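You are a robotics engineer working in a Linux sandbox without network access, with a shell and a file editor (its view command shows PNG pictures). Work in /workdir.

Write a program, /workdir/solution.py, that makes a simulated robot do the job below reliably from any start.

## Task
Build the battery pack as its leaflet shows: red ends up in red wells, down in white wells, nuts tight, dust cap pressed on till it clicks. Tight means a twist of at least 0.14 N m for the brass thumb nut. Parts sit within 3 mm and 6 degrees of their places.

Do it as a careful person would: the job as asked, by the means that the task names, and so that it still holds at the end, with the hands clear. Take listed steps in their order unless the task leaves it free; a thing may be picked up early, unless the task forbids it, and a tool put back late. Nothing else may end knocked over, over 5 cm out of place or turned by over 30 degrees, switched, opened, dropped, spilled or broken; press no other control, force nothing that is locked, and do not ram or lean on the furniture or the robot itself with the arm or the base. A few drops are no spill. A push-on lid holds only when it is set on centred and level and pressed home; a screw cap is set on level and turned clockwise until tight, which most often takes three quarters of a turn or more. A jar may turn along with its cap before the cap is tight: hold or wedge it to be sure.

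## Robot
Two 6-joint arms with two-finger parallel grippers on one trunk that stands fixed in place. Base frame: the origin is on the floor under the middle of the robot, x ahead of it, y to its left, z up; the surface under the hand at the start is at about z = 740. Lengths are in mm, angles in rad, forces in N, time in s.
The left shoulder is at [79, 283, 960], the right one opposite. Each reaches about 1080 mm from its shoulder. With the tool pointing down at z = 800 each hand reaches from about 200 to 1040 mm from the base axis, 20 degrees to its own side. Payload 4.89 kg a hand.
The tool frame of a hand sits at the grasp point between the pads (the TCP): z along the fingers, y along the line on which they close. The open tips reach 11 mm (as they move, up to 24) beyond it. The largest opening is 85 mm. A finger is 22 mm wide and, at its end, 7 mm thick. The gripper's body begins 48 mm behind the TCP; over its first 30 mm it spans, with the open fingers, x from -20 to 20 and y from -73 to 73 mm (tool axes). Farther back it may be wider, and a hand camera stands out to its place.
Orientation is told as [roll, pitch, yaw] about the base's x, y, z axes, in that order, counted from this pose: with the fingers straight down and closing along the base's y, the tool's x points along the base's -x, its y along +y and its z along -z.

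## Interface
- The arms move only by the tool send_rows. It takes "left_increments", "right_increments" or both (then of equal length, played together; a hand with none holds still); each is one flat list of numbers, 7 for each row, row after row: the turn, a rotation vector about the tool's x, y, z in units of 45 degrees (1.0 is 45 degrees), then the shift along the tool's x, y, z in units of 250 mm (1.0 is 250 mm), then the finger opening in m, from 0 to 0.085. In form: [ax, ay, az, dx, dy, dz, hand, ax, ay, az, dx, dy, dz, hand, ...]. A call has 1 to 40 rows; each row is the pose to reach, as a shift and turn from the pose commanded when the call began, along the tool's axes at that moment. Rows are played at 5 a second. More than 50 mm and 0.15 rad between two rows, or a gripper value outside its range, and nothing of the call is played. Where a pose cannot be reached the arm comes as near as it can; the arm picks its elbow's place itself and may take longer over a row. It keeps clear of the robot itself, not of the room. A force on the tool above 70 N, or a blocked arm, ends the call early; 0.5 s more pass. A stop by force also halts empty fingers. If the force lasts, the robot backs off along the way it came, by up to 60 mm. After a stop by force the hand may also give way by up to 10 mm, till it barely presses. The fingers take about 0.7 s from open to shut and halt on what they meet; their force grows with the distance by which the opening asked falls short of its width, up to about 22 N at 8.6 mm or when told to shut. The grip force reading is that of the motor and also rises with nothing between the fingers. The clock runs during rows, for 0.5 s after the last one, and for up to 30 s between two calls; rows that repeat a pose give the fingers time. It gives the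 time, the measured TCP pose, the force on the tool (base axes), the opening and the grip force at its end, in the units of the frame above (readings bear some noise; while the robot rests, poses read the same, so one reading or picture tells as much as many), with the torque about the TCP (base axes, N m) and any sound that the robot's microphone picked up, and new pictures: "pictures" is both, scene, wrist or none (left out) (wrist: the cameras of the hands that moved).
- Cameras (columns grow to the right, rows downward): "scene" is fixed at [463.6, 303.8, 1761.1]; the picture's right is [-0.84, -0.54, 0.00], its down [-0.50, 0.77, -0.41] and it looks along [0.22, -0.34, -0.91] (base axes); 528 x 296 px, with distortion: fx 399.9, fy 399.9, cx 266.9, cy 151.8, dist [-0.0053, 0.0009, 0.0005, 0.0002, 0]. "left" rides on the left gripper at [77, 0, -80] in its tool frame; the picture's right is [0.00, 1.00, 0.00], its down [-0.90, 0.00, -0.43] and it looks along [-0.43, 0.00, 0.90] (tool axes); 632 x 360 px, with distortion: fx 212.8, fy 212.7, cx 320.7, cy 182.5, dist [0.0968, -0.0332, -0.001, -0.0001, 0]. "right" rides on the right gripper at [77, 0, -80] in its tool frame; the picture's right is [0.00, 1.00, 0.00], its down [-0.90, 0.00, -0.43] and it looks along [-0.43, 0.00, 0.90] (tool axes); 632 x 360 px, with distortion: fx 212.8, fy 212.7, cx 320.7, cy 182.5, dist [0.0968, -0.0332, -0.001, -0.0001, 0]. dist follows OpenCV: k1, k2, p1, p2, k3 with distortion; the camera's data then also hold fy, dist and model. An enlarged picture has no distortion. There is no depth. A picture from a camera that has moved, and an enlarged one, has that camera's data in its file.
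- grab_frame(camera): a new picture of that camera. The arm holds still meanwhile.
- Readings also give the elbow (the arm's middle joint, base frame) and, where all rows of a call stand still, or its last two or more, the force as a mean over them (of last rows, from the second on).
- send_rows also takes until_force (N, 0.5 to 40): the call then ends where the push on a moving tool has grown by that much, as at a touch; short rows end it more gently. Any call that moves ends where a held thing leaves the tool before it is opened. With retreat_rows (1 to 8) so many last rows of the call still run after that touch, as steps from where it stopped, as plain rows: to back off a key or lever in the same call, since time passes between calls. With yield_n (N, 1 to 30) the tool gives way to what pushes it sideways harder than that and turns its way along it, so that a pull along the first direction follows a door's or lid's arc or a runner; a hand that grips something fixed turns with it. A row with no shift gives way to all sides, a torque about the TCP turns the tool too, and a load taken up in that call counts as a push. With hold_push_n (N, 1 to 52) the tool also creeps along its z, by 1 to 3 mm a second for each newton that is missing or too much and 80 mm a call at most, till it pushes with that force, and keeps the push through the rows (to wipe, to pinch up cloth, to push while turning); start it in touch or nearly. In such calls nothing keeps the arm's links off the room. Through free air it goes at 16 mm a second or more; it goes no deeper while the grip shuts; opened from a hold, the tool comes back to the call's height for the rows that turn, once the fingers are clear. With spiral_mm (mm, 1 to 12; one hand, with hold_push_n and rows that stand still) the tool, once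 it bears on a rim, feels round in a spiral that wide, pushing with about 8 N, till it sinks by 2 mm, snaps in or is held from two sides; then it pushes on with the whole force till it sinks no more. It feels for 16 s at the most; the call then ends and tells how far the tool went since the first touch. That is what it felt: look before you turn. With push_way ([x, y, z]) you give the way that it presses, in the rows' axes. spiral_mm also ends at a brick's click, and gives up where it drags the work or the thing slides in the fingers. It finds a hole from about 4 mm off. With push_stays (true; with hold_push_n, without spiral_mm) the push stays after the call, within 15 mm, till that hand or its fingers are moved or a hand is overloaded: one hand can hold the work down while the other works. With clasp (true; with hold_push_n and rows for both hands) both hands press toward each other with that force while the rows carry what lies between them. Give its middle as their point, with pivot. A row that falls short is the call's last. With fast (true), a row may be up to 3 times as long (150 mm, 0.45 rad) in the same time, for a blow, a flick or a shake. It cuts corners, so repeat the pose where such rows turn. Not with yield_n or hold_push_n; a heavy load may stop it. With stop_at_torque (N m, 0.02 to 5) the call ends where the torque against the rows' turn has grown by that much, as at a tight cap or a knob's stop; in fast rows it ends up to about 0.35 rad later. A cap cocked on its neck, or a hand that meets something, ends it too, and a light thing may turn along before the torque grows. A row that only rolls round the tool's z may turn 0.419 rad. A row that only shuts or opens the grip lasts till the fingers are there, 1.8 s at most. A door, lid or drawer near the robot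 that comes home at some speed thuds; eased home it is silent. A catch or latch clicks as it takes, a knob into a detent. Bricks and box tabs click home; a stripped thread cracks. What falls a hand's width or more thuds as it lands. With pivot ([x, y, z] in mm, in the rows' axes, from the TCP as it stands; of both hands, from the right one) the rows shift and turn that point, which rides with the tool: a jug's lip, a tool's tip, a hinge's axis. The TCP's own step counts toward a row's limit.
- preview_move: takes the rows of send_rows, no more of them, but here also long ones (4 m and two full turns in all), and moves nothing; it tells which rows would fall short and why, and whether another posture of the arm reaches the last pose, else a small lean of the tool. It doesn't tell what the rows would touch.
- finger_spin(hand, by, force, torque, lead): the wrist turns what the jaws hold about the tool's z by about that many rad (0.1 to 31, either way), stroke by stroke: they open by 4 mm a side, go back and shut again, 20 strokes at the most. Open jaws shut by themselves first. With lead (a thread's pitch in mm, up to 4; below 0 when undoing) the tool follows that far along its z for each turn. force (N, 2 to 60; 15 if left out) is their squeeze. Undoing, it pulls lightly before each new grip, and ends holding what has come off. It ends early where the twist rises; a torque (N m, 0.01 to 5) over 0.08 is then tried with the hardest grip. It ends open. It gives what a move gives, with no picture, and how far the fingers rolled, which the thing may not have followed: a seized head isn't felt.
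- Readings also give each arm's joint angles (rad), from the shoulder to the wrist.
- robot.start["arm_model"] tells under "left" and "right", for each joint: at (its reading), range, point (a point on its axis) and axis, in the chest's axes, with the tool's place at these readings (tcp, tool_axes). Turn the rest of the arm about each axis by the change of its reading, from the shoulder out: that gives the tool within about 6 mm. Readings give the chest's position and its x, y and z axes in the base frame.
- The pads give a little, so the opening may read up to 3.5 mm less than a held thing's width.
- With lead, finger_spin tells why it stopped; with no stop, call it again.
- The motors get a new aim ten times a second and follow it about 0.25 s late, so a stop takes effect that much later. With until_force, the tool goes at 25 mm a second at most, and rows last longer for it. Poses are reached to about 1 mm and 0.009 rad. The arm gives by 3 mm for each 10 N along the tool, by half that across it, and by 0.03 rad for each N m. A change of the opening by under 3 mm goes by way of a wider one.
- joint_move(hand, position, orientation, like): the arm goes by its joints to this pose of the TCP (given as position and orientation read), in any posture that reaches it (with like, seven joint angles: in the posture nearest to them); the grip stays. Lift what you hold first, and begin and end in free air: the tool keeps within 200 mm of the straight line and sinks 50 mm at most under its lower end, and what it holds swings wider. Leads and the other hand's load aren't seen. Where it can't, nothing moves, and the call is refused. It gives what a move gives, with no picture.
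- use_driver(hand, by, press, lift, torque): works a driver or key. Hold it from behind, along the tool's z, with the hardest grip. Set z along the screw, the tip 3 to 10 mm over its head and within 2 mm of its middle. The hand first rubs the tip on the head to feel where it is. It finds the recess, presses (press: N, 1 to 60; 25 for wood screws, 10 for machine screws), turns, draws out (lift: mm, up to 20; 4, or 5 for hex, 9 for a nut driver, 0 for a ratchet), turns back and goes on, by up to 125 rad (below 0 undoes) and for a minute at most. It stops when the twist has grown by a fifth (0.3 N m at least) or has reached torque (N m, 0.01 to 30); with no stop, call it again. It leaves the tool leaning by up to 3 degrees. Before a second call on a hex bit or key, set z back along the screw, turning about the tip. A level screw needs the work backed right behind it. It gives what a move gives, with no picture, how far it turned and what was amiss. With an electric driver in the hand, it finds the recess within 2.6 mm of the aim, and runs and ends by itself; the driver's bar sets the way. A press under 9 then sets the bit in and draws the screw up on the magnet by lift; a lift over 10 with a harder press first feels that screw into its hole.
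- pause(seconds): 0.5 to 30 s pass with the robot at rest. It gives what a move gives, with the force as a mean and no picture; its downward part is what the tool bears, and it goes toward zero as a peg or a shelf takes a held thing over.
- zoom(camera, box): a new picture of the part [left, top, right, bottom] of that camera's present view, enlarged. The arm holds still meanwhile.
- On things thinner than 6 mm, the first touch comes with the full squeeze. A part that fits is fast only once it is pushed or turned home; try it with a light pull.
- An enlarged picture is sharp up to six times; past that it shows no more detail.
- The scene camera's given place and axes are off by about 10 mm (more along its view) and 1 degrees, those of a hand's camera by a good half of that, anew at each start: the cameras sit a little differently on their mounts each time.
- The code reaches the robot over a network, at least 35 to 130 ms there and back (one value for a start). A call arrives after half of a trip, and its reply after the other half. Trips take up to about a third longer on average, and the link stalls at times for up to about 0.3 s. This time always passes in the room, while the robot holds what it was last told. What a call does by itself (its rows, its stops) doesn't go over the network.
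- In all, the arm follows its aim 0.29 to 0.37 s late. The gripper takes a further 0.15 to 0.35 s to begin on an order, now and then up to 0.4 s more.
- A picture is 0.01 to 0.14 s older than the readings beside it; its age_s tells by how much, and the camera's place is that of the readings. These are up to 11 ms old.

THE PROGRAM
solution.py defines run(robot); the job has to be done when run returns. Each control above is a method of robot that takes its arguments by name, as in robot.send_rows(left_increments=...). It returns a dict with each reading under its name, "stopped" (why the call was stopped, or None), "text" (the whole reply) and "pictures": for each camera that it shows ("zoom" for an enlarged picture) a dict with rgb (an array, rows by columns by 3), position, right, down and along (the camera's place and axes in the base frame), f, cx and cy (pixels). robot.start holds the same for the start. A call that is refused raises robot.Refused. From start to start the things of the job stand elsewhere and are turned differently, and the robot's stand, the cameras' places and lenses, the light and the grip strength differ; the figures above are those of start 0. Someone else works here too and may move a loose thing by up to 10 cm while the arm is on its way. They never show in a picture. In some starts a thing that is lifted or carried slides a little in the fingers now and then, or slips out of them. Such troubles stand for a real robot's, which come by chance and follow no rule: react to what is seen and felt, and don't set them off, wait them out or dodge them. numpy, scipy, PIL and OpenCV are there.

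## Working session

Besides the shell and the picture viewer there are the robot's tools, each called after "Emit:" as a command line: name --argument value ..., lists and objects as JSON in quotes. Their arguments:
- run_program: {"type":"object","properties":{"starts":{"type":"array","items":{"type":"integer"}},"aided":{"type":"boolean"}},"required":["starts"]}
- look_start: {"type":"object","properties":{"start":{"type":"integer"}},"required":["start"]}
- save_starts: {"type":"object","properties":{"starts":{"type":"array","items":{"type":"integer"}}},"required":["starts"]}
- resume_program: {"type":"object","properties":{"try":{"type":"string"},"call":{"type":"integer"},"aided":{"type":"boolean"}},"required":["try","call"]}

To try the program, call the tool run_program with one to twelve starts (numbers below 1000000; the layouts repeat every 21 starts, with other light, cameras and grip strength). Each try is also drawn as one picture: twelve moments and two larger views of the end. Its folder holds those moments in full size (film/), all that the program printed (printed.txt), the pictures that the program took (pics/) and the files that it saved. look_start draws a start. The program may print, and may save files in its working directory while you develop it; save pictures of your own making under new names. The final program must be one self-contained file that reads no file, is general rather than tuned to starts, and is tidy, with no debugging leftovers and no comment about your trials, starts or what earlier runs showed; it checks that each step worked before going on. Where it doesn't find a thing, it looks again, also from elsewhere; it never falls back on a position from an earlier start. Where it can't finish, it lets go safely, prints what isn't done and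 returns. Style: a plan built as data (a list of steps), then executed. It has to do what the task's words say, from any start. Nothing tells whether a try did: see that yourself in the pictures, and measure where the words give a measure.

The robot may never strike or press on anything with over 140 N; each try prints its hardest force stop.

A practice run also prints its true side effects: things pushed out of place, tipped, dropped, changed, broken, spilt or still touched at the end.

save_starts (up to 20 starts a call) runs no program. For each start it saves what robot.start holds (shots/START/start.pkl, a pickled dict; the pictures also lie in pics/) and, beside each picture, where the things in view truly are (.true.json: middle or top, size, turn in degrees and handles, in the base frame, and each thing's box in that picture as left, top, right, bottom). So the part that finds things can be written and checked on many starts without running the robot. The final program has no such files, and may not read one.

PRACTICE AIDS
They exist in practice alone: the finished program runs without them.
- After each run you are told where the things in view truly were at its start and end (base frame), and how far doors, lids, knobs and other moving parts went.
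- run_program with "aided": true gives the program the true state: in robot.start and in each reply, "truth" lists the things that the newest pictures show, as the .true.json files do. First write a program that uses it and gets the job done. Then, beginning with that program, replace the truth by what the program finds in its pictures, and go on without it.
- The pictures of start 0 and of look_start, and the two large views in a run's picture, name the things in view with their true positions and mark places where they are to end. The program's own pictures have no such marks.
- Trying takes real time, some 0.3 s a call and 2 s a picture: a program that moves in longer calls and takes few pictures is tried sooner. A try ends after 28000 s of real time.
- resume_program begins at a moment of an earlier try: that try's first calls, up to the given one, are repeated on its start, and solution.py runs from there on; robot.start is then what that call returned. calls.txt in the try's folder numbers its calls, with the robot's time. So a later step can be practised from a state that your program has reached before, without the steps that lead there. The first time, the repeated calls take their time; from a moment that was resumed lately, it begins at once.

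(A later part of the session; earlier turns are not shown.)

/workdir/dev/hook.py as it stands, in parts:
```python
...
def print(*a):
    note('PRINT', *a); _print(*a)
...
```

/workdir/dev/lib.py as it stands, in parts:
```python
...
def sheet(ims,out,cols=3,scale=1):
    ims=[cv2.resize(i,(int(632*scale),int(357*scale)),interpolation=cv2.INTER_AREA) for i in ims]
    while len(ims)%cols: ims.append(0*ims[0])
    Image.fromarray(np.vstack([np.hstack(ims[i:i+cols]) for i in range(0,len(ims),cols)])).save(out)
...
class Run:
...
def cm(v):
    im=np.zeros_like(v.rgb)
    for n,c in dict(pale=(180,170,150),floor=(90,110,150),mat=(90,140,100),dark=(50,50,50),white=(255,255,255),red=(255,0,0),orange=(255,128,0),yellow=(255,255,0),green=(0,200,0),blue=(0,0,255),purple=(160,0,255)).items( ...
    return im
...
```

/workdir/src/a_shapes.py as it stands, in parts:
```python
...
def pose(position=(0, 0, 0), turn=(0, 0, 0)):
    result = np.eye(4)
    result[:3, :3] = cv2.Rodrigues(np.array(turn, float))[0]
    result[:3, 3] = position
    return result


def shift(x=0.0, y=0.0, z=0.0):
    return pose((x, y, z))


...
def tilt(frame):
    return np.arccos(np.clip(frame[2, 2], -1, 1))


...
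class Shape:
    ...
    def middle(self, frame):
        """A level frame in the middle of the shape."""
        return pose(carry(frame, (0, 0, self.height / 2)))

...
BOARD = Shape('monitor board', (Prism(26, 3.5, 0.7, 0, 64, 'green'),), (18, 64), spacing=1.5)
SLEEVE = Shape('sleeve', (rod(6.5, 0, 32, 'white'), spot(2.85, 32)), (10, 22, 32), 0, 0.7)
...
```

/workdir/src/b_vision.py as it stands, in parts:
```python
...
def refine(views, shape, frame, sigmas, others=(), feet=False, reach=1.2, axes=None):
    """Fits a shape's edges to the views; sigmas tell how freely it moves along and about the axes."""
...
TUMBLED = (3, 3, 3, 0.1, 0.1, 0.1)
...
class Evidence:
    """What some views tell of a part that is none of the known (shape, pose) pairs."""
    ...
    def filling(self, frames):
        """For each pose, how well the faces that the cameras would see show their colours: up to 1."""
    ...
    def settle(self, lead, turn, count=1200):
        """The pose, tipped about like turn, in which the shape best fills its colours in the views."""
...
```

Emit:
run_program --starts '[0,3,6,7,8,9]' --aided true

```text
start 0: the program ran to its end; ended at 2278 s after 1123 calls; force stops 0; side effects: none; picture: runs/015_start0/film.png
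truly, at the start (base frame, mm): pack case middle [592.0, -43.0, 793.0], turned -91.0 degrees; purple cell middle [705.0, 77.0, 775.0], turned 111.0 degrees; purple cell middle [647.0, 202.0, 780.0], turned -40.0 degrees; purple cell middle [921.0, 244.0, 775.0], turned -111.0 degrees; purple cell middle [699.0, 254.0, 780.0], turned 60.0 degrees; purple cell middle [804.0, -11.0, 775.0], turned 31.0 degrees; purple cell middle [699.0, -34.0, 775.0], turned 39.0 degrees; green monitor board middle [857.0, 269.0, 777.0], turned -85.0 degrees; white sleeve middle [761.0, 32.0, 756.0], turned 12.0 degrees; white sleeve middle [800.0, 97.0, 756.0], turned -84.0 degrees; orange cell grid middle [718.0, -152.0, 744.0], turned -103.0 degrees; blue contact board middle [744.0, -332.0, 744.0], turned 40.0 degrees; grey pack lid middle [590.0, -225.0, 748.0], turned 33.0 degrees; brass thumb nut middle [854.0, -117.0, 746.0], turned 68.0 degrees; brass thumb nut middle [615.0, -323.0, 746.0], turned 56.0 degrees; red dust cap middle [681.0, 34.0, 747.0], turned 137.0 degrees
truly, at the end (base frame, mm): pack case middle [592.0, -43.0, 793.0], turned -91.0 degrees; purple cell middle [575.0, -17.0, 780.0], turned 33.0 degrees; purple cell middle [574.0, -42.0, 780.0], turned -117.0 degrees; purple cell middle [611.0, -68.0, 780.0], turned -169.0 degrees; purple cell middle [611.0, -18.0, 780.0], turned -56.0 degrees; purple cell middle [611.0, -43.0, 780.0], turned 99.0 degrees; purple cell middle [574.0, -67.0, 780.0], turned -167.0 degrees; green monitor board middle [592.0, -51.0, 792.0], turned -90.0 degrees; white sleeve middle [592.0, -91.0, 776.0], turned 32.0 degrees; white sleeve middle [593.0, 6.0, 776.0], turned -169.0 degrees; orange cell grid middle [501.0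, 121.0, 744.0], turned 149.0 degrees; blue contact board middle [744.0, -332.0, 744.0], turned 40.0 degrees; grey pack lid middle [590.0, -225.0, 748.0], turned 33.0 degrees; brass thumb nut middle [854.0, -117.0, 746.0], turned 68.0 degrees; brass thumb nut middle [615.0, -323.0, 746.0], turned 56.0 degrees; red dust cap middle [681.0, 34.0, 747.0], turned 137.0 degrees
cell 1: the cell slipped out of the fingers
cell 1: the cell slipped out of the fingers
cell 3: the cell slipped out of the fingers
cell 3: the cell slipped out of the fingers
cell 3: the right hand was stopped: stopped in row 1 (right hand): the held thing left the tool; the commanded pose is now the measured one
cell 5: the cell slipped out of the fingers
cell 6: the cell slipped out of the fingers
monitor board: the monitor board slipped out of the fingers
sleeve 1: the sleeve slipped out of the fingers
sleeve 2: the sleeve slipped out of the fingers
cell grid: the cell grid slipped out of the fingers
cell grid: the cell grid does not go in
cell grid: the cell grid does not go in
cell grid: the cell grid does not go in
standing clear: the cell grid slipped out of the fingers
Not done: cell grid, contact board, lid, thumb nut 1, thumb nut 2, snug nut 2, tighten nut 1, tighten nut 2, retighten nut 1, dust cap

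start 3: the program ran to its end; ended at 1732 s after 761 calls; force stops 0; side effects: none; picture: runs/015_start3/film.png
truly, at the start (base frame, mm): pack case middle [655.0, 44.0, 793.0], turned -87.0 degrees; purple cell middle [636.0, -62.0, 775.0], turned 105.0 degrees; purple cell middle [596.0, 239.0, 780.0], turned -39.0 degrees; purple cell middle [482.0, 293.0, 775.0], turned -97.0 degrees; purple cell middle [647.0, 292.0, 780.0], turned 61.0 degrees; purple cell middle [565.0, 21.0, 775.0], turned 90.0 degrees; purple cell middle [763.0, 59.0, 775.0], turned -66.0 degrees; green monitor board middle [720.0, 316.0, 777.0], turned -92.0 degrees; white sleeve middle [769.0, 234.0, 756.0], turned 38.0 degrees; white sleeve middle [423.0, 221.0, 756.0], turned -110.0 degrees; orange cell grid middle [537.0, -92.0, 744.0], turned -93.0 degrees; blue contact board middle [737.0, -90.0, 744.0], turned -171.0 degrees; grey pack lid middle [909.0, -261.0, 748.0], turned 95.0 degrees; brass thumb nut middle [786.0, -288.0, 746.0], turned -161.0 degrees; brass thumb nut middle [591.0, -242.0, 746.0], turned 88.0 degrees; red dust cap middle [579.0, -320.0, 747.0], turned 132.0 degrees
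truly, at the end (base frame, mm): pack case middle [655.0, 44.0, 793.0], turned -87.0 degrees; purple cell middle [673.0, 45.0, 780.0], turned 172.0 degrees; purple cell middle [672.0, 70.0, 780.0], turned -120.0 degrees; purple cell middle [637.0, 69.0, 780.0], turned 172.0 degrees; purple cell middle [638.0, 44.0, 780.0], turned -31.0 degrees; purple cell middle [674.0, 20.0, 780.0], turned -28.0 degrees; purple cell middle [638.0, 19.0, 780.0], turned -144.0 degrees; green monitor board middle [643.0, 43.0, 847.0], turned 93.0 degrees; white sleeve middle [769.0, 234.0, 756.0], turned 38.0 degrees; white sleeve middle [423.0, 221.0, 756.0], turned -110.0 degrees; orange cell grid middle [537.0, -92.0, 744.0], turned -93.0 degrees; blue contact board middle [737.0, -90.0, 744.0], turned -171.0 degrees; grey pack lid middle [909.0, -261.0, 748.0], turned 95.0 degrees; brass thumb nut middle [786.0, -288.0, 746.0], turned -161.0 degrees; brass thumb nut middle [591.0, -242.0, 746.0], turned 88.0 degrees; red dust cap middle [579.0, -320.0, 747.0], turned 132.0 degrees
cell 2: the cell slipped out of the fingers
monitor board: the monitor board slipped out of the fingers
monitor board: the monitor board is nowhere to be seen
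monitor board: the monitor board is nowhere to be seen
monitor board: the monitor board is nowhere to be seen
Not done: monitor board, sleeve 1, sleeve 2, cell grid, contact board, lid, thumb nut 1, thumb nut 2, snug nut 2, tighten nut 1, tighten nut 2, retighten nut 1, dust cap

start 6: the program ran to its end; ended at 1555 s after 683 calls; force stops 0; side effects: none; picture: runs/015_start6/film.png
truly, at the start (base frame, mm): pack case middle [705.0, 33.0, 793.0], turned 143.0 degrees; purple cell middle [829.0, -27.0, 775.0], turned -102.0 degrees; purple cell middle [692.0, 200.0, 780.0], turned -40.0 degrees; purple cell middle [472.0, 149.0, 775.0], turned 35.0 degrees; purple cell middle [744.0, 252.0, 780.0], turned 60.0 degrees; purple cell middle [604.0, 117.0, 775.0], turned 122.0 degrees; purple cell middle [762.0, 307.0, 775.0], turned 20.0 degrees; green monitor board middle [895.0, 266.0, 777.0], turned -70.0 degrees; white sleeve middle [567.0, 254.0, 756.0], turned -119.0 degrees; white sleeve middle [845.0, -153.0, 756.0], turned -93.0 degrees; orange cell grid middle [710.0, -151.0, 744.0], turned 111.0 degrees; blue contact board middle [659.0, -367.0, 744.0], turned -83.0 degrees; grey pack lid middle [811.0, -367.0, 748.0], turned -153.0 degrees; brass thumb nut middle [779.0, -275.0, 746.0], turned -53.0 degrees; brass thumb nut middle [592.0, -257.0, 746.0], turned -177.0 degrees; red dust cap middle [589.0, -66.0, 747.0], turned -5.0 degrees
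truly, at the end (base frame, mm): pack case middle [705.0, 33.0, 793.0], turned 143.0 degrees; purple cell middle [736.0, 32.0, 780.0], turned -161.0 degrees; purple cell middle [675.0, 34.0, 780.0], turned -64.0 degrees; purple cell middle [696.0, 62.0, 780.0], turned 21.0 degrees; purple cell middle [714.0, 4.0, 780.0], turned 8.0 degrees; purple cell middle [695.0, 19.0, 780.0], turned 101.0 degrees; purple cell middle [716.0, 48.0, 780.0], turned -92.0 degrees; green monitor board middle [730.0, 63.0, 772.0], turned -37.0 degrees; white sleeve middle [567.0, 254.0, 756.0], turned -119.0 degrees; white sleeve middle [845.0, -153.0, 756.0], turned -93.0 degrees; orange cell grid middle [710.0, -151.0, 744.0], turned 111.0 degrees; blue contact board middle [659.0, -367.0, 744.0], turned -83.0 degrees; grey pack lid middle [811.0, -367.0, 748.0], turned -153.0 degrees; brass thumb nut middle [779.0, -275.0, 746.0], turned -53.0 degrees; brass thumb nut middle [592.0, -257.0, 746.0], turned -177.0 degrees; red dust cap middle [589.0, -66.0, 747.0], turned -5.0 degrees
cell 4: the cell slipped out of the fingers
monitor board: the monitor board slipped out of the fingers
monitor board: the monitor board is nowhere to be seen
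monitor board: the monitor board is nowhere to be seen
monitor board: the monitor board is nowhere to be seen
Not done: monitor board, sleeve 1, sleeve 2, cell grid, contact board, lid, thumb nut 1, thumb nut 2, snug nut 2, tighten nut 1, tighten nut 2, retighten nut 1, dust cap

start 7: the program ran to its end; ended at 2042 s after 935 calls; force stops 0; side effects: none; picture: runs/015_start7/film.png
truly, at the start (base frame, mm): pack case middle [467.0, 54.0, 793.0], turned -65.0 degrees; purple cell middle [687.0, 264.0, 775.0], turned -65.0 degrees; purple cell middle [637.0, 101.0, 780.0], turned -39.0 degrees; purple cell middle [763.0, 51.0, 775.0], turned -15.0 degrees; purple cell middle [688.0, 154.0, 780.0], turned 61.0 degrees; purple cell middle [533.0, -53.0, 775.0], turned 21.0 degrees; purple cell middle [778.0, -104.0, 775.0], turned -40.0 degrees; green monitor board middle [832.0, 208.0, 777.0], turned -69.0 degrees; white sleeve middle [775.0, -50.0, 756.0], turned 114.0 degrees; white sleeve middle [942.0, 217.0, 756.0], turned -147.0 degrees; orange cell grid middle [567.0, -311.0, 744.0], turned 76.0 degrees; blue contact board middle [769.0, -396.0, 744.0], turned -5.0 degrees; grey pack lid middle [746.0, -213.0, 748.0], turned 132.0 degrees; brass thumb nut middle [699.0, -73.0, 746.0], turned 29.0 degrees; brass thumb nut middle [610.0, -141.0, 746.0], turned 118.0 degrees; red dust cap middle [842.0, -60.0, 747.0], turned 168.0 degrees
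truly, at the end (base frame, mm): pack case middle [467.0, 53.0, 793.0], turned -65.0 degrees; purple cell middle [462.0, 23.0, 780.0], turned -126.0 degrees; purple cell middle [473.0, 83.0, 780.0], turned -9.0 degrees; purple cell middle [483.0, 61.0, 780.0], turned -65.0 degrees; purple cell middle [451.0, 46.0, 780.0], turned 16.0 degrees; purple cell middle [494.0, 38.0, 780.0], turned -84.0 degrees; purple cell middle [440.0, 68.0, 780.0], turned 58.0 degrees; green monitor board middle [467.0, 53.0, 777.0], turned -65.0 degrees; white sleeve middle [447.0, 97.0, 776.0], turned 170.0 degrees; white sleeve middle [881.0, 186.0, 747.0], turned 118.0 degrees; orange cell grid middle [567.0, -311.0, 744.0], turned 76.0 degrees; blue contact board middle [769.0, -396.0, 744.0], turned -5.0 degrees; grey pack lid middle [746.0, -213.0, 748.0], turned 132.0 degrees; brass thumb nut middle [699.0, -73.0, 746.0], turned 29.0 degrees; brass thumb nut middle [610.0, -141.0, 746.0], turned 118.0 degrees; red dust cap middle [842.0, -60.0, 747.0], turned 168.0 degrees
cell 1: the cell slipped out of the fingers
sleeve 1: the sleeve slipped out of the fingers
sleeve 2: the sleeve slipped out of the fingers
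sleeve 2: the sleeve is nowhere to be seen
sleeve 2: the sleeve is nowhere to be seen
sleeve 2: the sleeve is nowhere to be seen
Not done: sleeve 2, cell grid, contact board, lid, thumb nut 1, thumb nut 2, snug nut 2, tighten nut 1, tighten nut 2, retighten nut 1, dust cap

start 8: the program ran to its end; ended at 2904 s after 1335 calls; force stops 0; side effects: none; picture: runs/015_start8/film.png
truly, at the start (base frame, mm): pack case middle [696.0, 107.0, 793.0], turned 16.0 degrees; purple cell middle [817.0, 113.0, 775.0], turned -167.0 degrees; purple cell middle [751.0, 317.0, 780.0], turned -55.0 degrees; purple cell middle [1041.0, 423.0, 775.0], turned 123.0 degrees; purple cell middle [815.0, 354.0, 780.0], turned 45.0 degrees; purple cell middle [926.0, 56.0, 775.0], turned -146.0 degrees; purple cell middle [819.0, 164.0, 775.0], turned -101.0 degrees; green monitor board middle [901.0, 392.0, 777.0], turned -87.0 degrees; white sleeve middle [825.0, 57.0, 756.0], turned -164.0 degrees; white sleeve middle [904.0, 134.0, 756.0], turned 180.0 degrees; orange cell grid middle [791.0, -92.0, 744.0], turned 128.0 degrees; blue contact board middle [961.0, -46.0, 744.0], turned 73.0 degrees; grey pack lid middle [925.0, -297.0, 748.0], turned -145.0 degrees; brass thumb nut middle [832.0, 0.0, 746.0], turned 3.0 degrees; brass thumb nut middle [879.0, 59.0, 746.0], turned 157.0 degrees; red dust cap middle [885.0, -85.0, 747.0], turned 9.0 degrees
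truly, at the end (base frame, mm): pack case middle [696.0, 107.0, 793.0], turned 15.0 degrees; purple cell middle [691.0, 124.0, 780.0], turned -167.0 degrees; purple cell middle [715.0, 131.0, 780.0], turned -19.0 degrees; purple cell middle [676.0, 82.0, 780.0], turned 109.0 degrees; purple cell middle [667.0, 117.0, 780.0], turned 15.0 degrees; purple cell middle [725.0, 96.0, 780.0], turned -112.0 degrees; purple cell middle [700.0, 89.0, 780.0], turned 95.0 degrees; green monitor board middle [696.0, 107.0, 777.0], turned -165.0 degrees; white sleeve middle [742.0, 119.0, 776.0], turned -147.0 degrees; white sleeve middle [782.0, 113.0, 747.0], turned -4.0 degrees; orange cell grid middle [791.0, -92.0, 744.0], turned 128.0 degrees; blue contact board middle [961.0, -46.0, 744.0], turned 73.0 degrees; grey pack lid middle [925.0, -297.0, 748.0], turned -145.0 degrees; brass thumb nut middle [832.0, 0.0, 746.0], turned 3.0 degrees; brass thumb nut middle [879.0, 59.0, 746.0], turned 157.0 degrees; red dust cap middle [885.0, -85.0, 747.0], turned 9.0 degrees
cell 1: the cell slipped out of the fingers
cell 2: the cell slipped out of the fingers
sleeve 1: the sleeve slipped out of the fingers
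sleeve 2: the sleeve is nowhere to be seen
sleeve 2: the sleeve is nowhere to be seen
sleeve 2: the sleeve is nowhere to be seen
sleeve 2: the sleeve is nowhere to be seen
Not done: sleeve 2, cell grid, contact board, lid, thumb nut 1, thumb nut 2, snug nut 2, tighten nut 1, tighten nut 2, retighten nut 1, dust cap

start 9: the program ran to its end; ended at 1883 s after 848 calls; force stops 0; side effects: none; picture: runs/015_start9/film.png
truly, at the start (base frame, mm): pack case middle [531.0, -43.0, 793.0], turned -112.0 degrees; purple cell middle [703.0, 273.0, 775.0], turned -7.0 degrees; purple cell middle [583.0, 144.0, 780.0], turned -19.0 degrees; purple cell middle [751.0, -76.0, 775.0], turned 19.0 degrees; purple cell middle [613.0, 211.0, 780.0], turned 81.0 degrees; purple cell middle [637.0, -79.0, 775.0], turned -28.0 degrees; purple cell middle [616.0, -130.0, 775.0], turned -105.0 degrees; green monitor board middle [731.0, 169.0, 777.0], turned -97.0 degrees; white sleeve middle [832.0, 249.0, 756.0], turned 135.0 degrees; white sleeve middle [740.0, 235.0, 756.0], turned 33.0 degrees; orange cell grid middle [666.0, -427.0, 744.0], turned -88.0 degrees; blue contact board middle [481.0, -189.0, 744.0], turned 154.0 degrees; grey pack lid middle [685.0, -208.0, 748.0], turned -95.0 degrees; brass thumb nut middle [720.0, -299.0, 746.0], turned -11.0 degrees; brass thumb nut middle [593.0, -303.0, 746.0], turned -179.0 degrees; red dust cap middle [661.0, -324.0, 747.0], turned -22.0 degrees
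truly, at the end (base frame, mm): pack case middle [531.0, -43.0, 793.0], turned -113.0 degrees; purple cell middle [538.0, -72.0, 780.0], turned 88.0 degrees; purple cell middle [558.0, -26.0, 780.0], turned 28.0 degrees; purple cell middle [524.0, -13.0, 780.0], turned 73.0 degrees; purple cell middle [514.0, -36.0, 780.0], turned -11.0 degrees; purple cell middle [547.0, -50.0, 780.0], turned 25.0 degrees; purple cell middle [504.0, -59.0, 780.0], turned -57.0 degrees; green monitor board middle [638.0, 24.0, 743.0], turned 67.0 degrees; white sleeve middle [832.0, 249.0, 756.0], turned 135.0 degrees; white sleeve middle [740.0, 235.0, 756.0], turned 33.0 degrees; orange cell grid middle [666.0, -427.0, 744.0], turned -88.0 degrees; blue contact board middle [481.0, -189.0, 744.0], turned 154.0 degrees; grey pack lid middle [685.0, -208.0, 748.0], turned -95.0 degrees; brass thumb nut middle [720.0, -299.0, 746.0], turned -11.0 degrees; brass thumb nut middle [593.0, -303.0, 746.0], turned -179.0 degrees; red dust cap middle [661.0, -324.0, 747.0], turned -22.0 degrees
cell 1: the cell slipped out of the fingers
monitor board: the monitor board slipped out of the fingers
monitor board: the monitor board is nowhere to be seen
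monitor board: the monitor board is nowhere to be seen
monitor board: the monitor board is nowhere to be seen
Not done: monitor board, sleeve 1, sleeve 2, cell grid, contact board, lid, thumb nut 1, thumb nut 2, snug nut 2, tighten nut 1, tighten nut 2, retighten nut 1, dust cap
```

```bash
cd /workdir; cat > dev/seeks.sh <<'EOF'
for d in "$@"; do echo "== $d"; awk '/nowhere/{exit} /seek|  truth|found|INJECT|aside|DROP/' runs/$d/log.txt | awk '/INJECT|DROP/{skip=($4=="cell" && $5!="grid")} !skip' | sed -E 's/ c[0-9]+ / /; s/ at \[.*//; s/ +/ /g' | cut -c1-150 | head -${N:-16}; done
EOF
bash dev/seeks.sh 015_start{0,3,6,7,8,9}
```

```text
== 015_start0
1315.8 INJECT monitor board [579.72 -52.63] 11.568388747324507
1357.8 DROP sleeve [800.43 96.73 860.8 ] 0.0 None
1404.4 #70 v156 seek [842.43 102.73 825. ] fill 0.98 tilt 1.52 sup 0.17/802
1432.5 #71 v160 seek [710.43 141.73 745. ] fill 1.00 tilt 0.51 sup 0.00/822
1519.1 #72 v174 seek [802. 96. 756.] fill 0.66 tilt 0.00 sup 0.93/816
1519.1 truth [(761, 32, 756, 12, 0), (802, 96, 756, -96, 0)]
1519.1 found [802.35 95.35 756. ] 0.0 False
1603.0 INJECT sleeve [666.07 -37.87] 17.256904386079007
1658.5 #81 v190 seek [666.07 -37.87 769. ] fill 0.52 tilt 0.01 sup 0.87/817
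1658.5 truth [(665, -38, 756, -51, 0), (593, 6, 776, -169, 0)]
1658.5 found [665.58 -37.7 756. ] 0.0 False
1750.2 INJECT cell grid [ 687.5 -125.71] 8.87366883751955
1801.1 #90 v206 seek [684.5 -98.71 745. ] fill 0.89 tilt 0.00 sup 0.93/2122
1801.1 truth [(693, -127, 744, -89, 0)]
1801.1 found [ 693.11 -127.38 744. ] 0.0 False
1950.0 aside [496. 123.] 0.00040279632821693667
== 015_start3
 620.9 INJECT monitor board [646.72 54.93] 23.822459009596642
 677.2 #46 v77 seek [643.72 51.93 857. ] fill 0.08 tilt 0.86 sup 0.30/810
 760.7 #47 v91 seek [654. -32. 772.] fill 0.09 tilt 0.89 sup 0.19/300
 799.6 #48 v95 seek [646. 45. 857.] fill 0.18 tilt 1.65 sup 0.28/759
 831.7 #49 v99 seek [658. 122. 772.] fill 0.03 tilt 1.02 sup 0.21/212
 869.0 #50 v103 seek [682. 0. 809.] fill -0.12 tilt 1.43 sup 0.56/98
 905.7 #51 v107 seek [692. 118. 772.] fill -0.02 tilt 1.11 sup 0.27/424
 943.4 #52 v111 seek [658. -58. 772.] fill -0.18 tilt 2.09 sup 0.20/185
 943.4 truth [(643, 43, 847, 93, 0)]
== 015_start6
 624.0 INJECT monitor board [726.6 59.13] 18.185691701977028
 672.4 #44 v76 seek [726.6 68.13 793. ] fill 0.07 tilt 1.04 sup 0.26/451
 762.9 #45 v90 seek [712. 92. 772.] fill 0.29 tilt 0.48 sup 0.35/596
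 796.5 #46 v94 seek [727. 63. 801.] fill 0.12 tilt 1.34 sup 0.24/453
 829.1 #47 v98 seek [734. 74. 772.] fill 0.10 tilt 0.99 sup 0.32/438
 862.4 #48 v102 seek [688. 105. 857.] fill 0.04 tilt 2.05 sup 0.31/696
 894.2 #49 v106 seek [756. 58. 772.] fill 0.10 tilt 0.93 sup 0.29/618
 926.3 #50 v110 seek [680. 108. 772.] fill 0.36 tilt 0.14 sup 0.37/704
 926.3 truth [(730, 63, 772, -37, 0)]
== 015_start7
 677.0 INJECT sleeve [497.28 74.29] 16.509687297353352
 732.5 #50 v82 seek [524.28 56.29 745. ] fill 0.38 tilt 1.58 sup 0.80/750
 732.5 truth [(526, 53, 747, -129, 90), (942, 217, 756, -147, 0)]
 732.5 found [525.99 54.1 747.41] 90.0 True
 785.5 aside [583. -25.] 2.2113662937501886
 877.6 INJECT sleeve [893.48 195.83] 7.771406126596869
 927.2 #60 v100 seek [881.48 186.83 745. ] fill 0.88 tilt 1.52 sup 0.28/763
 956.3 #61 v104 seek [905.48 63.83 801. ] fill 1.00 tilt 0.26 sup 0.00/823
1039.6 #62 v118 seek [886. 190. 756.] fill 0.92 tilt 0.33 sup 0.22/823
1067.8 #63 v122 seek [826. 231. 777.] fill 0.91 tilt 1.57 sup 0.26/728
1098.2 #64 v126 seek [806. 234. 756.] fill 0.96 tilt 1.72 sup 0.22/750
1136.2 #65 v130 seek [1210. -144. 761.] fill 1.00 tilt 0.94 sup 0.00/819
1165.1 #66 v134 seek [ 896. -232. 756.] fill 0.94 tilt 0.37 sup 0.16/823
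1200.2 #67 v138 seek [700. 132. 753.] fill 1.00 tilt 0.08 sup 0.00/816
1227.6 #68 v142 seek [826. 242. 756.] fill 0.91 tilt 1.87 sup 0.32/749
1256.0 #69 v146 seek [796. 204. 809.] fill 0.93 tilt 1.23 sup 0.29/824
== 015_start8
1156.8 INJECT sleeve [761.15 135.9 ] 19.363400246205195
1207.7 #69 v142 seek [782.15 114.9 745. ] fill 0.72 tilt 0.17 sup 0.21/821
1238.7 #70 v146 seek [776.15 234.9 825. ] fill 1.00 tilt 3.02 sup 0.15/721
1321.4 #71 v160 seek [824. 56. 756.] fill 0.60 tilt 0.00 sup 0.75/817
1321.4 truth [(825, 57, 756, -164, 0), (782, 113, 747, -4, 90)]
1321.4 found [824.93 56.41 756. ] 0.0 False
1432.2 #79 v175 seek [913. 372. 761.] fill 1.00 tilt 1.62 sup 0.25/718
1461.5 #80 v179 seek [952. 222. 793.] fill 0.99 tilt 3.03 sup 0.17/721
1551.8 #81 v193 seek [778. 106. 756.] fill 0.73 tilt 0.62 sup 0.32/821
1582.6 #82 v197 seek [1158. 199. 785.] fill 1.00 tilt 0.33 sup 0.00/811
1610.1 #83 v201 seek [720. 264. 756.] fill 0.99 tilt 1.47 sup 0.06/715
1638.6 #84 v205 seek [1170. 7. 777.] fill 1.00 tilt 0.94 sup 0.08/810
1667.1 #85 v209 seek [794. 236. 756.] fill 1.00 tilt 0.37 sup 0.02/819
1696.1 #86 v213 seek [1188. 232. 761.] fill 1.00 tilt 0.64 sup 0.05/822
1726.1 #87 v217 seek [896. 356. 756.] fill 0.99 tilt 1.58 sup 0.27/749
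1756.3 #88 v221 seek [1134. 169. 801.] fill 1.00 tilt 0.45 sup 0.00/826
== 015_start9
 677.8 INJECT monitor board [605.13 36.59] 2.269135894247747
 725.4 #44 v76 seek [653.13 27.59 745. ] fill 0.26 tilt 1.30 sup 0.17/774
 756.5 #45 v80 seek [596.13 30.59 857. ] fill 0.46 tilt 1.91 sup 0.11/782
 841.0 #46 v94 seek [642. 38. 772.] fill 0.28 tilt 0.35 sup 0.28/681
 869.2 #47 v98 seek [658. 27. 745.] fill 0.16 tilt 1.47 sup 0.33/732
 898.6 #48 v102 seek [636. 8. 772.] fill 0.35 tilt 0.46 sup 0.27/716
 929.9 #49 v106 seek [610. 57. 817.] fill 0.37 tilt 1.34 sup 0.18/737
 961.4 #50 v110 seek [662. 20. 772.] fill 0.10 tilt 1.39 sup 0.35/769
 996.2 #51 v114 seek [619. -15. 801.] fill 0.40 tilt 1.80 sup 0.11/808
1031.0 #52 v118 seek [610. 18. 772.] fill 0.54 tilt 0.41 sup 0.20/715
1067.1 #53 v122 seek [601. -69. 849.] fill -0.01 tilt 2.02 sup 0.11/642
1067.1 truth [(638, 24, 743, 67, 90)]
```

```bash
cd /workdir/dev && cat > b2.py <<'EOF'
from lib import *
ims=[]
for run,i in [('015_start3',77),('015_start6',76),('015_start9',76),('015_start7',100),('015_start8',142),('015_start0',156)]:
    R=Run(run)
    ims+=[R[i-5].rgb,R[i].rgb,cm(R[i])]
sheet(ims,'../v/a.png',3,0.62)
EOF
python3 b2.py
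```

```text
(no output)
```

View /workdir/v/a.png

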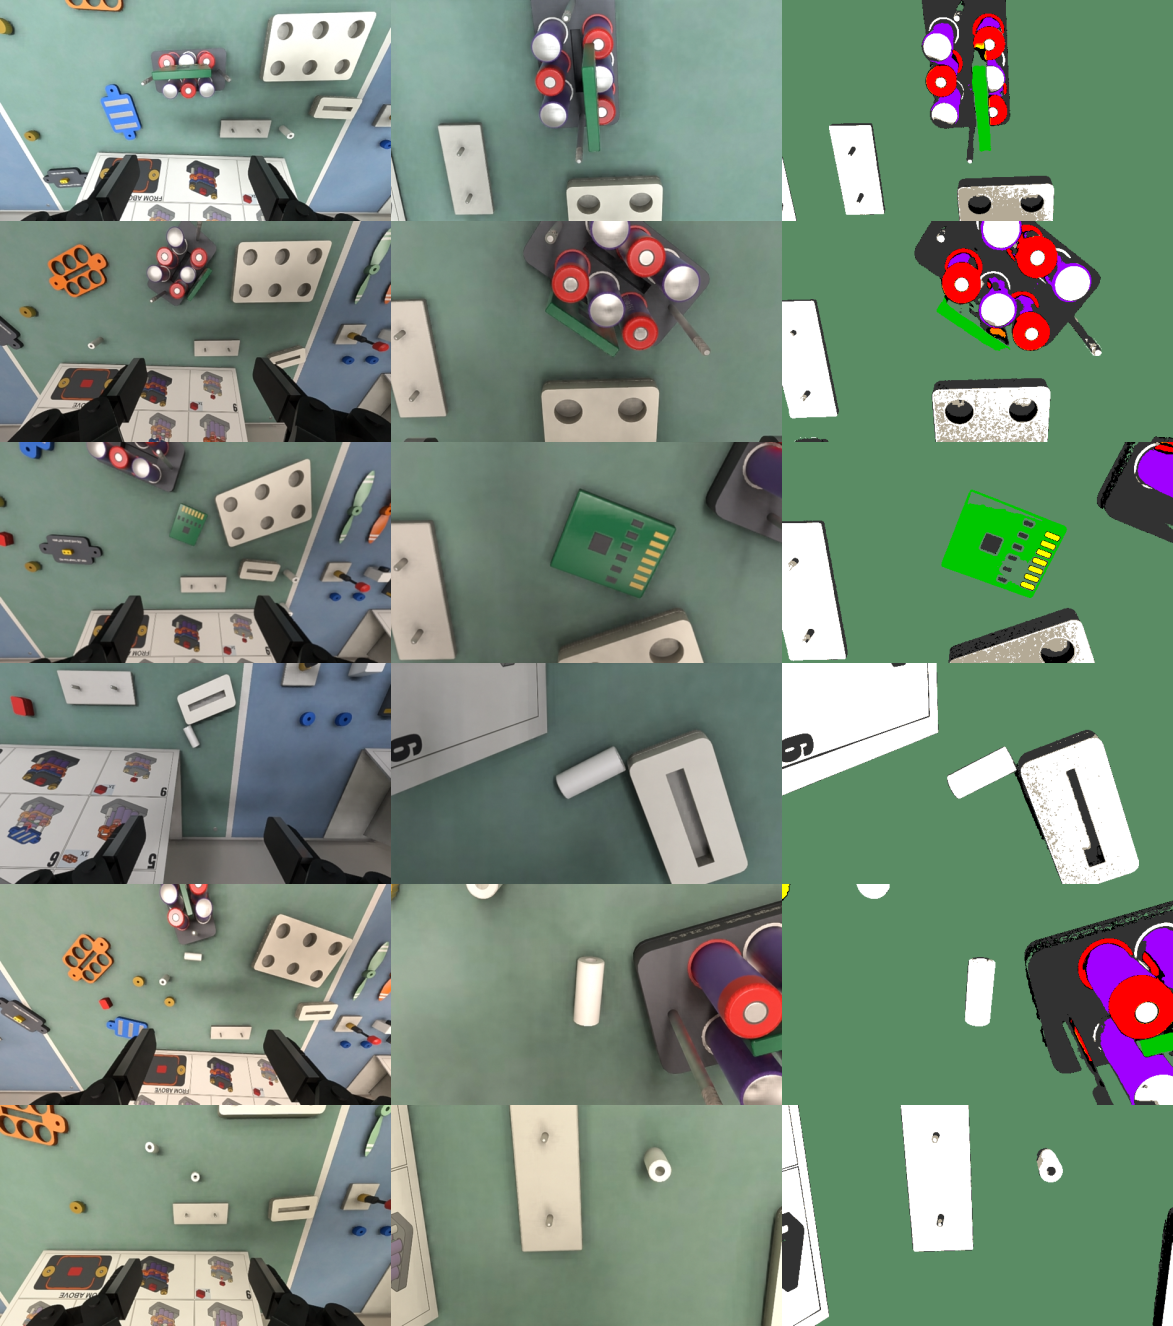

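```bash
cd /workdir/dev && grep -A4 "INJECT monitor" ../runs/015_start0/log.txt | cut -c1-200; grep -B3 -A3 "held thing left" ../runs/015_start0/log.txt | cut -c1-200| head -30; cat > k3.py <<'EOF'
from lib import *
np.set_printoptions(precision=2,suppress=True,linewidth=200)
for run,i,shape,lead in [('015_start9',76,BOARD,(653.13,27.59,745.)),('015_start8',142,SLEEVE,(782.15,114.9,745.))]:
    R=Run(run)
    known=[(globals()[n],f) for n,f in R.L[i]['known']]
    ev=Evidence([R[j] for j in range(i-3,i+1)],shape,known)
    print(len(ev.points),ev.points.min(0),ev.points.max(0),np.abs(ev.normals).mean(0))
    for turn in [(0,0,0),(np.pi/2,0,0),(0,np.pi/2,0)]:
        f=ev.settle(np.array(lead),turn)
        r=refine(ev.views,shape,f,TUMBLED,known,True,2.5)
        print(shape.middle(f)[:3,3],np.degrees(tilt(f)),ev.filling(f[None]),r.support)
    ims=[np.dstack([(w[...,0]*127+127).astype(np.uint8)]*3)//2+v.rgb//2 for v,w in zip(ev.views,ev.weights)]
    if shape is BOARD: I=ims
sheet(I+ims+[np.array(Image.open('../runs/015_start0/o066.jpg'))],'../v/a.png',3,0.6)
EOF
python3 k3.py
```

```text
1315.8 c591 INJECT monitor board [579.72 -52.63] 11.568388747324507
1315.8 c591 PRINT monitor board: the monitor board slipped out of the fingers
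1327.9 c596 #65 v144 case sup 0.80/470 at [592.1  -42.76 740.  ] d [0.52 0.42 0.  ] [ 0.   -0.   -0.04]
1330.4 c598 #66 v145 case sup 0.83/419 at [592.32 -42.86 740.  ] d [-0.1  -0.22 -0.  ] [-0.  -0.  -0.1]
1330.4 c599 #67 v146 seated sup 0.64/87 at [592.31 -43.05 743.88] d [-0.19 -0.   -1.12] [-0.    0.18  0.97]
 236.6 c104 grasp left cell at [614.53 141.56] cost 47.8 yaw -1.55 lean -1.0 w 21 tilt 0.59 rise 0.0
 260.6 c110 #5 v30 near 0.89 [ 0.05 -0.08] sup 0.91/345 at [614.27 142.23 750.41] d [-0.2  -0.15 -0.68] [-0.  0.  0.]
 267.5 c113 gap 20.5 [-31.29   0.    44.48] [28.01 -0.23  6.56]
 273.6 c115 STOP stopped in row 8 (left hand): the held thing left the tool; the commanded pose is now the measured one
 273.6 c115 DROP cell [616.25  72.26 871.43] 0.2 stopped in row 8 (left hand): the held thing left the tool; the commanded pose is now the measured one
 273.6 c115 PRINT cell 1: the cell slipped out of the fingers
 325.2 c139 #6 v38 seek [466.25  54.26 833.  ] fill 0.18 tilt 0.10 sup 0.21/1224 at [414.71  70.25 758.87] d [-51.54  16.   -74.13] [  -4.92   -4.74 -121.2 ]
 357.0 c150 #7 v42 seek [469.25 105.26 833.  ] fill 0.31 tilt 1.51 sup 0.29/1208 at [404.12 118.8  765.33] d [-65.13  13.55 -67.67] [  -4.89  111.69 -116.42]
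--
 764.5 c338 gap 21.2 [ 0.32  0.   75.3 ] [ 0.27 -0.3  75.4 ]
 766.2 c339 DROP cell [470.11 -27.08 760.3 ] 0.0 None
 766.2 c339 PRINT cell 3: the cell slipped out of the fingers
 767.1 c340 STOP stopped in row 1 (right hand): the held thing left the tool; the commanded pose is now the measured one
 767.1 c340   truth [(575, -18, 780, 33, 0), (574, -42, 780, -117, 180), (921, 244, 775, -111, 0), (545, 97, 775, 137, 0), (804, -11, 775, 31, 0), (470, -27, 775, 130, 0)]
 767.1 c340 PRINT cell 3: the right hand was stopped: stopped in row 1 (right hand): the held thing left the tool; the commanded pose is now the measured one
 814.3 c363 #31 v95 seek [470.11 -27.08 745.  ] fill 0.40 tilt 0.00 sup 0.71/1225 at [470.19 -26.67 739.95] d [ 0.08  0.41 -5.05] [  0.13   0.14 153.49]
 814.3 c363   truth [(575, -18, 780, 33, 0), (574, -42, 780, -117, 180), (921, 244, 775, -111, 0), (545, 97, 775, 137, 0), (804, -11, 775, 31, 0), (470, -27, 775, 130, 0)]
 814.3 c363   found [470.19 -26.67 775.2 ] 0.0 False
--
 924.5 c418 #44 v108 part 0.32 sup 0.90/241 at [545.91  97.01 740.  ] d [ 0.41 -0.9   0.  ] [0.  0.  0.1]
 928.8 c421 #45 v109 near 0.94 [-0.04 -0.01] sup 0.99/241 at [545.85  96.96 740.  ] d [-0.03 -0.07  0.  ] [0.  0.  7.1]
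 934.5 c424 gap 20.7 [-0.04  0.   75.  ] [-0.13  0.58 75.  ]
 936.8 c425 STOP stopped in row 5 (left hand): the held thing left the tool; the commanded pose is now the measured one
 936.8 c425 DROP cell [545.5   96.49 760.1 ] 0.0 stopped in row 5 (left hand): the held thing left the tool; the commanded pose is now the measured one
 936.8 c425 PRINT cell 5: the cell slipped out of the fingers
 981.6 c446 #46 v117 seek [545.5   96.49 745.  ] fill 0.39 tilt 0.00 sup 0.84/1221 at [545.41  95.98 739.8 ] d [-0.09 -0.51 -5.2 ] [ -0.16  -0.15 159.19]
 981.6 c446   truth [(575, -18, 780, 33, 0), (574, -42, 780, -117, 180), (921, 244, 775, -111, 0), (545, 96, 775, 131, 0), (610, -43, 780, 99, 0), (574, -68, 780, -168, 0)]
--
2262.8 c1118 peck [-0.5  0.4] from [-0.3   0.35 33.8 ] to [-0.7  0.3 32. ] True [0.2 0.3 1.4] [-0.07 -0.04 -0.04]
2263.9 c1119 rub [ 0.19 -0.16]
160 [-25.9  -3.4   0. ] [25.9  3.4 64. ] [0.07 0.57 0.36]
[649.89  15.76 774.32] 10.604149130214113 [0.26] 0.13157894736842105
[650.17  15.87 774.49] 10.714415807395325 [0.26] 0.18
[647.12   4.88 783.12] 68.50226920833599 [0.32] 0.048582995951417005
128 [-6.28 -6.28  0.  ] [ 6.28  6.28 32.  ] [0.32 0.32 0.5 ]
[781.17 110.87 756.44] 6.144532502451761 [0.73] 0.22249388753056235
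[781.18 110.84 756.72] 13.612492769591869 [0.72] 0.21951219512195122
[781.23 109.91 756.67] 11.283197162190532 [0.72] 0.21707317073170732
```

```bash
cd /workdir/dev && cat >> k3.py <<'EOF'
for yaw in range(0,180,20):
    f=pose((782,113,746.5),(0,0,np.radians(yaw)))@pose(turn=(np.pi/2,0,0))@shift(z=-16)
    print(yaw,ev.filling(f[None]),end=' ')
EOF
python3 k3.py | tail -1
```

```text
0 [0.46] 20 [-0.02] 40 [-0.5] 60 [-0.52] 80 [-0.29] 100 [-0.34] 120 [-0.5] 140 [-0.25] 160 [0.19] 
```

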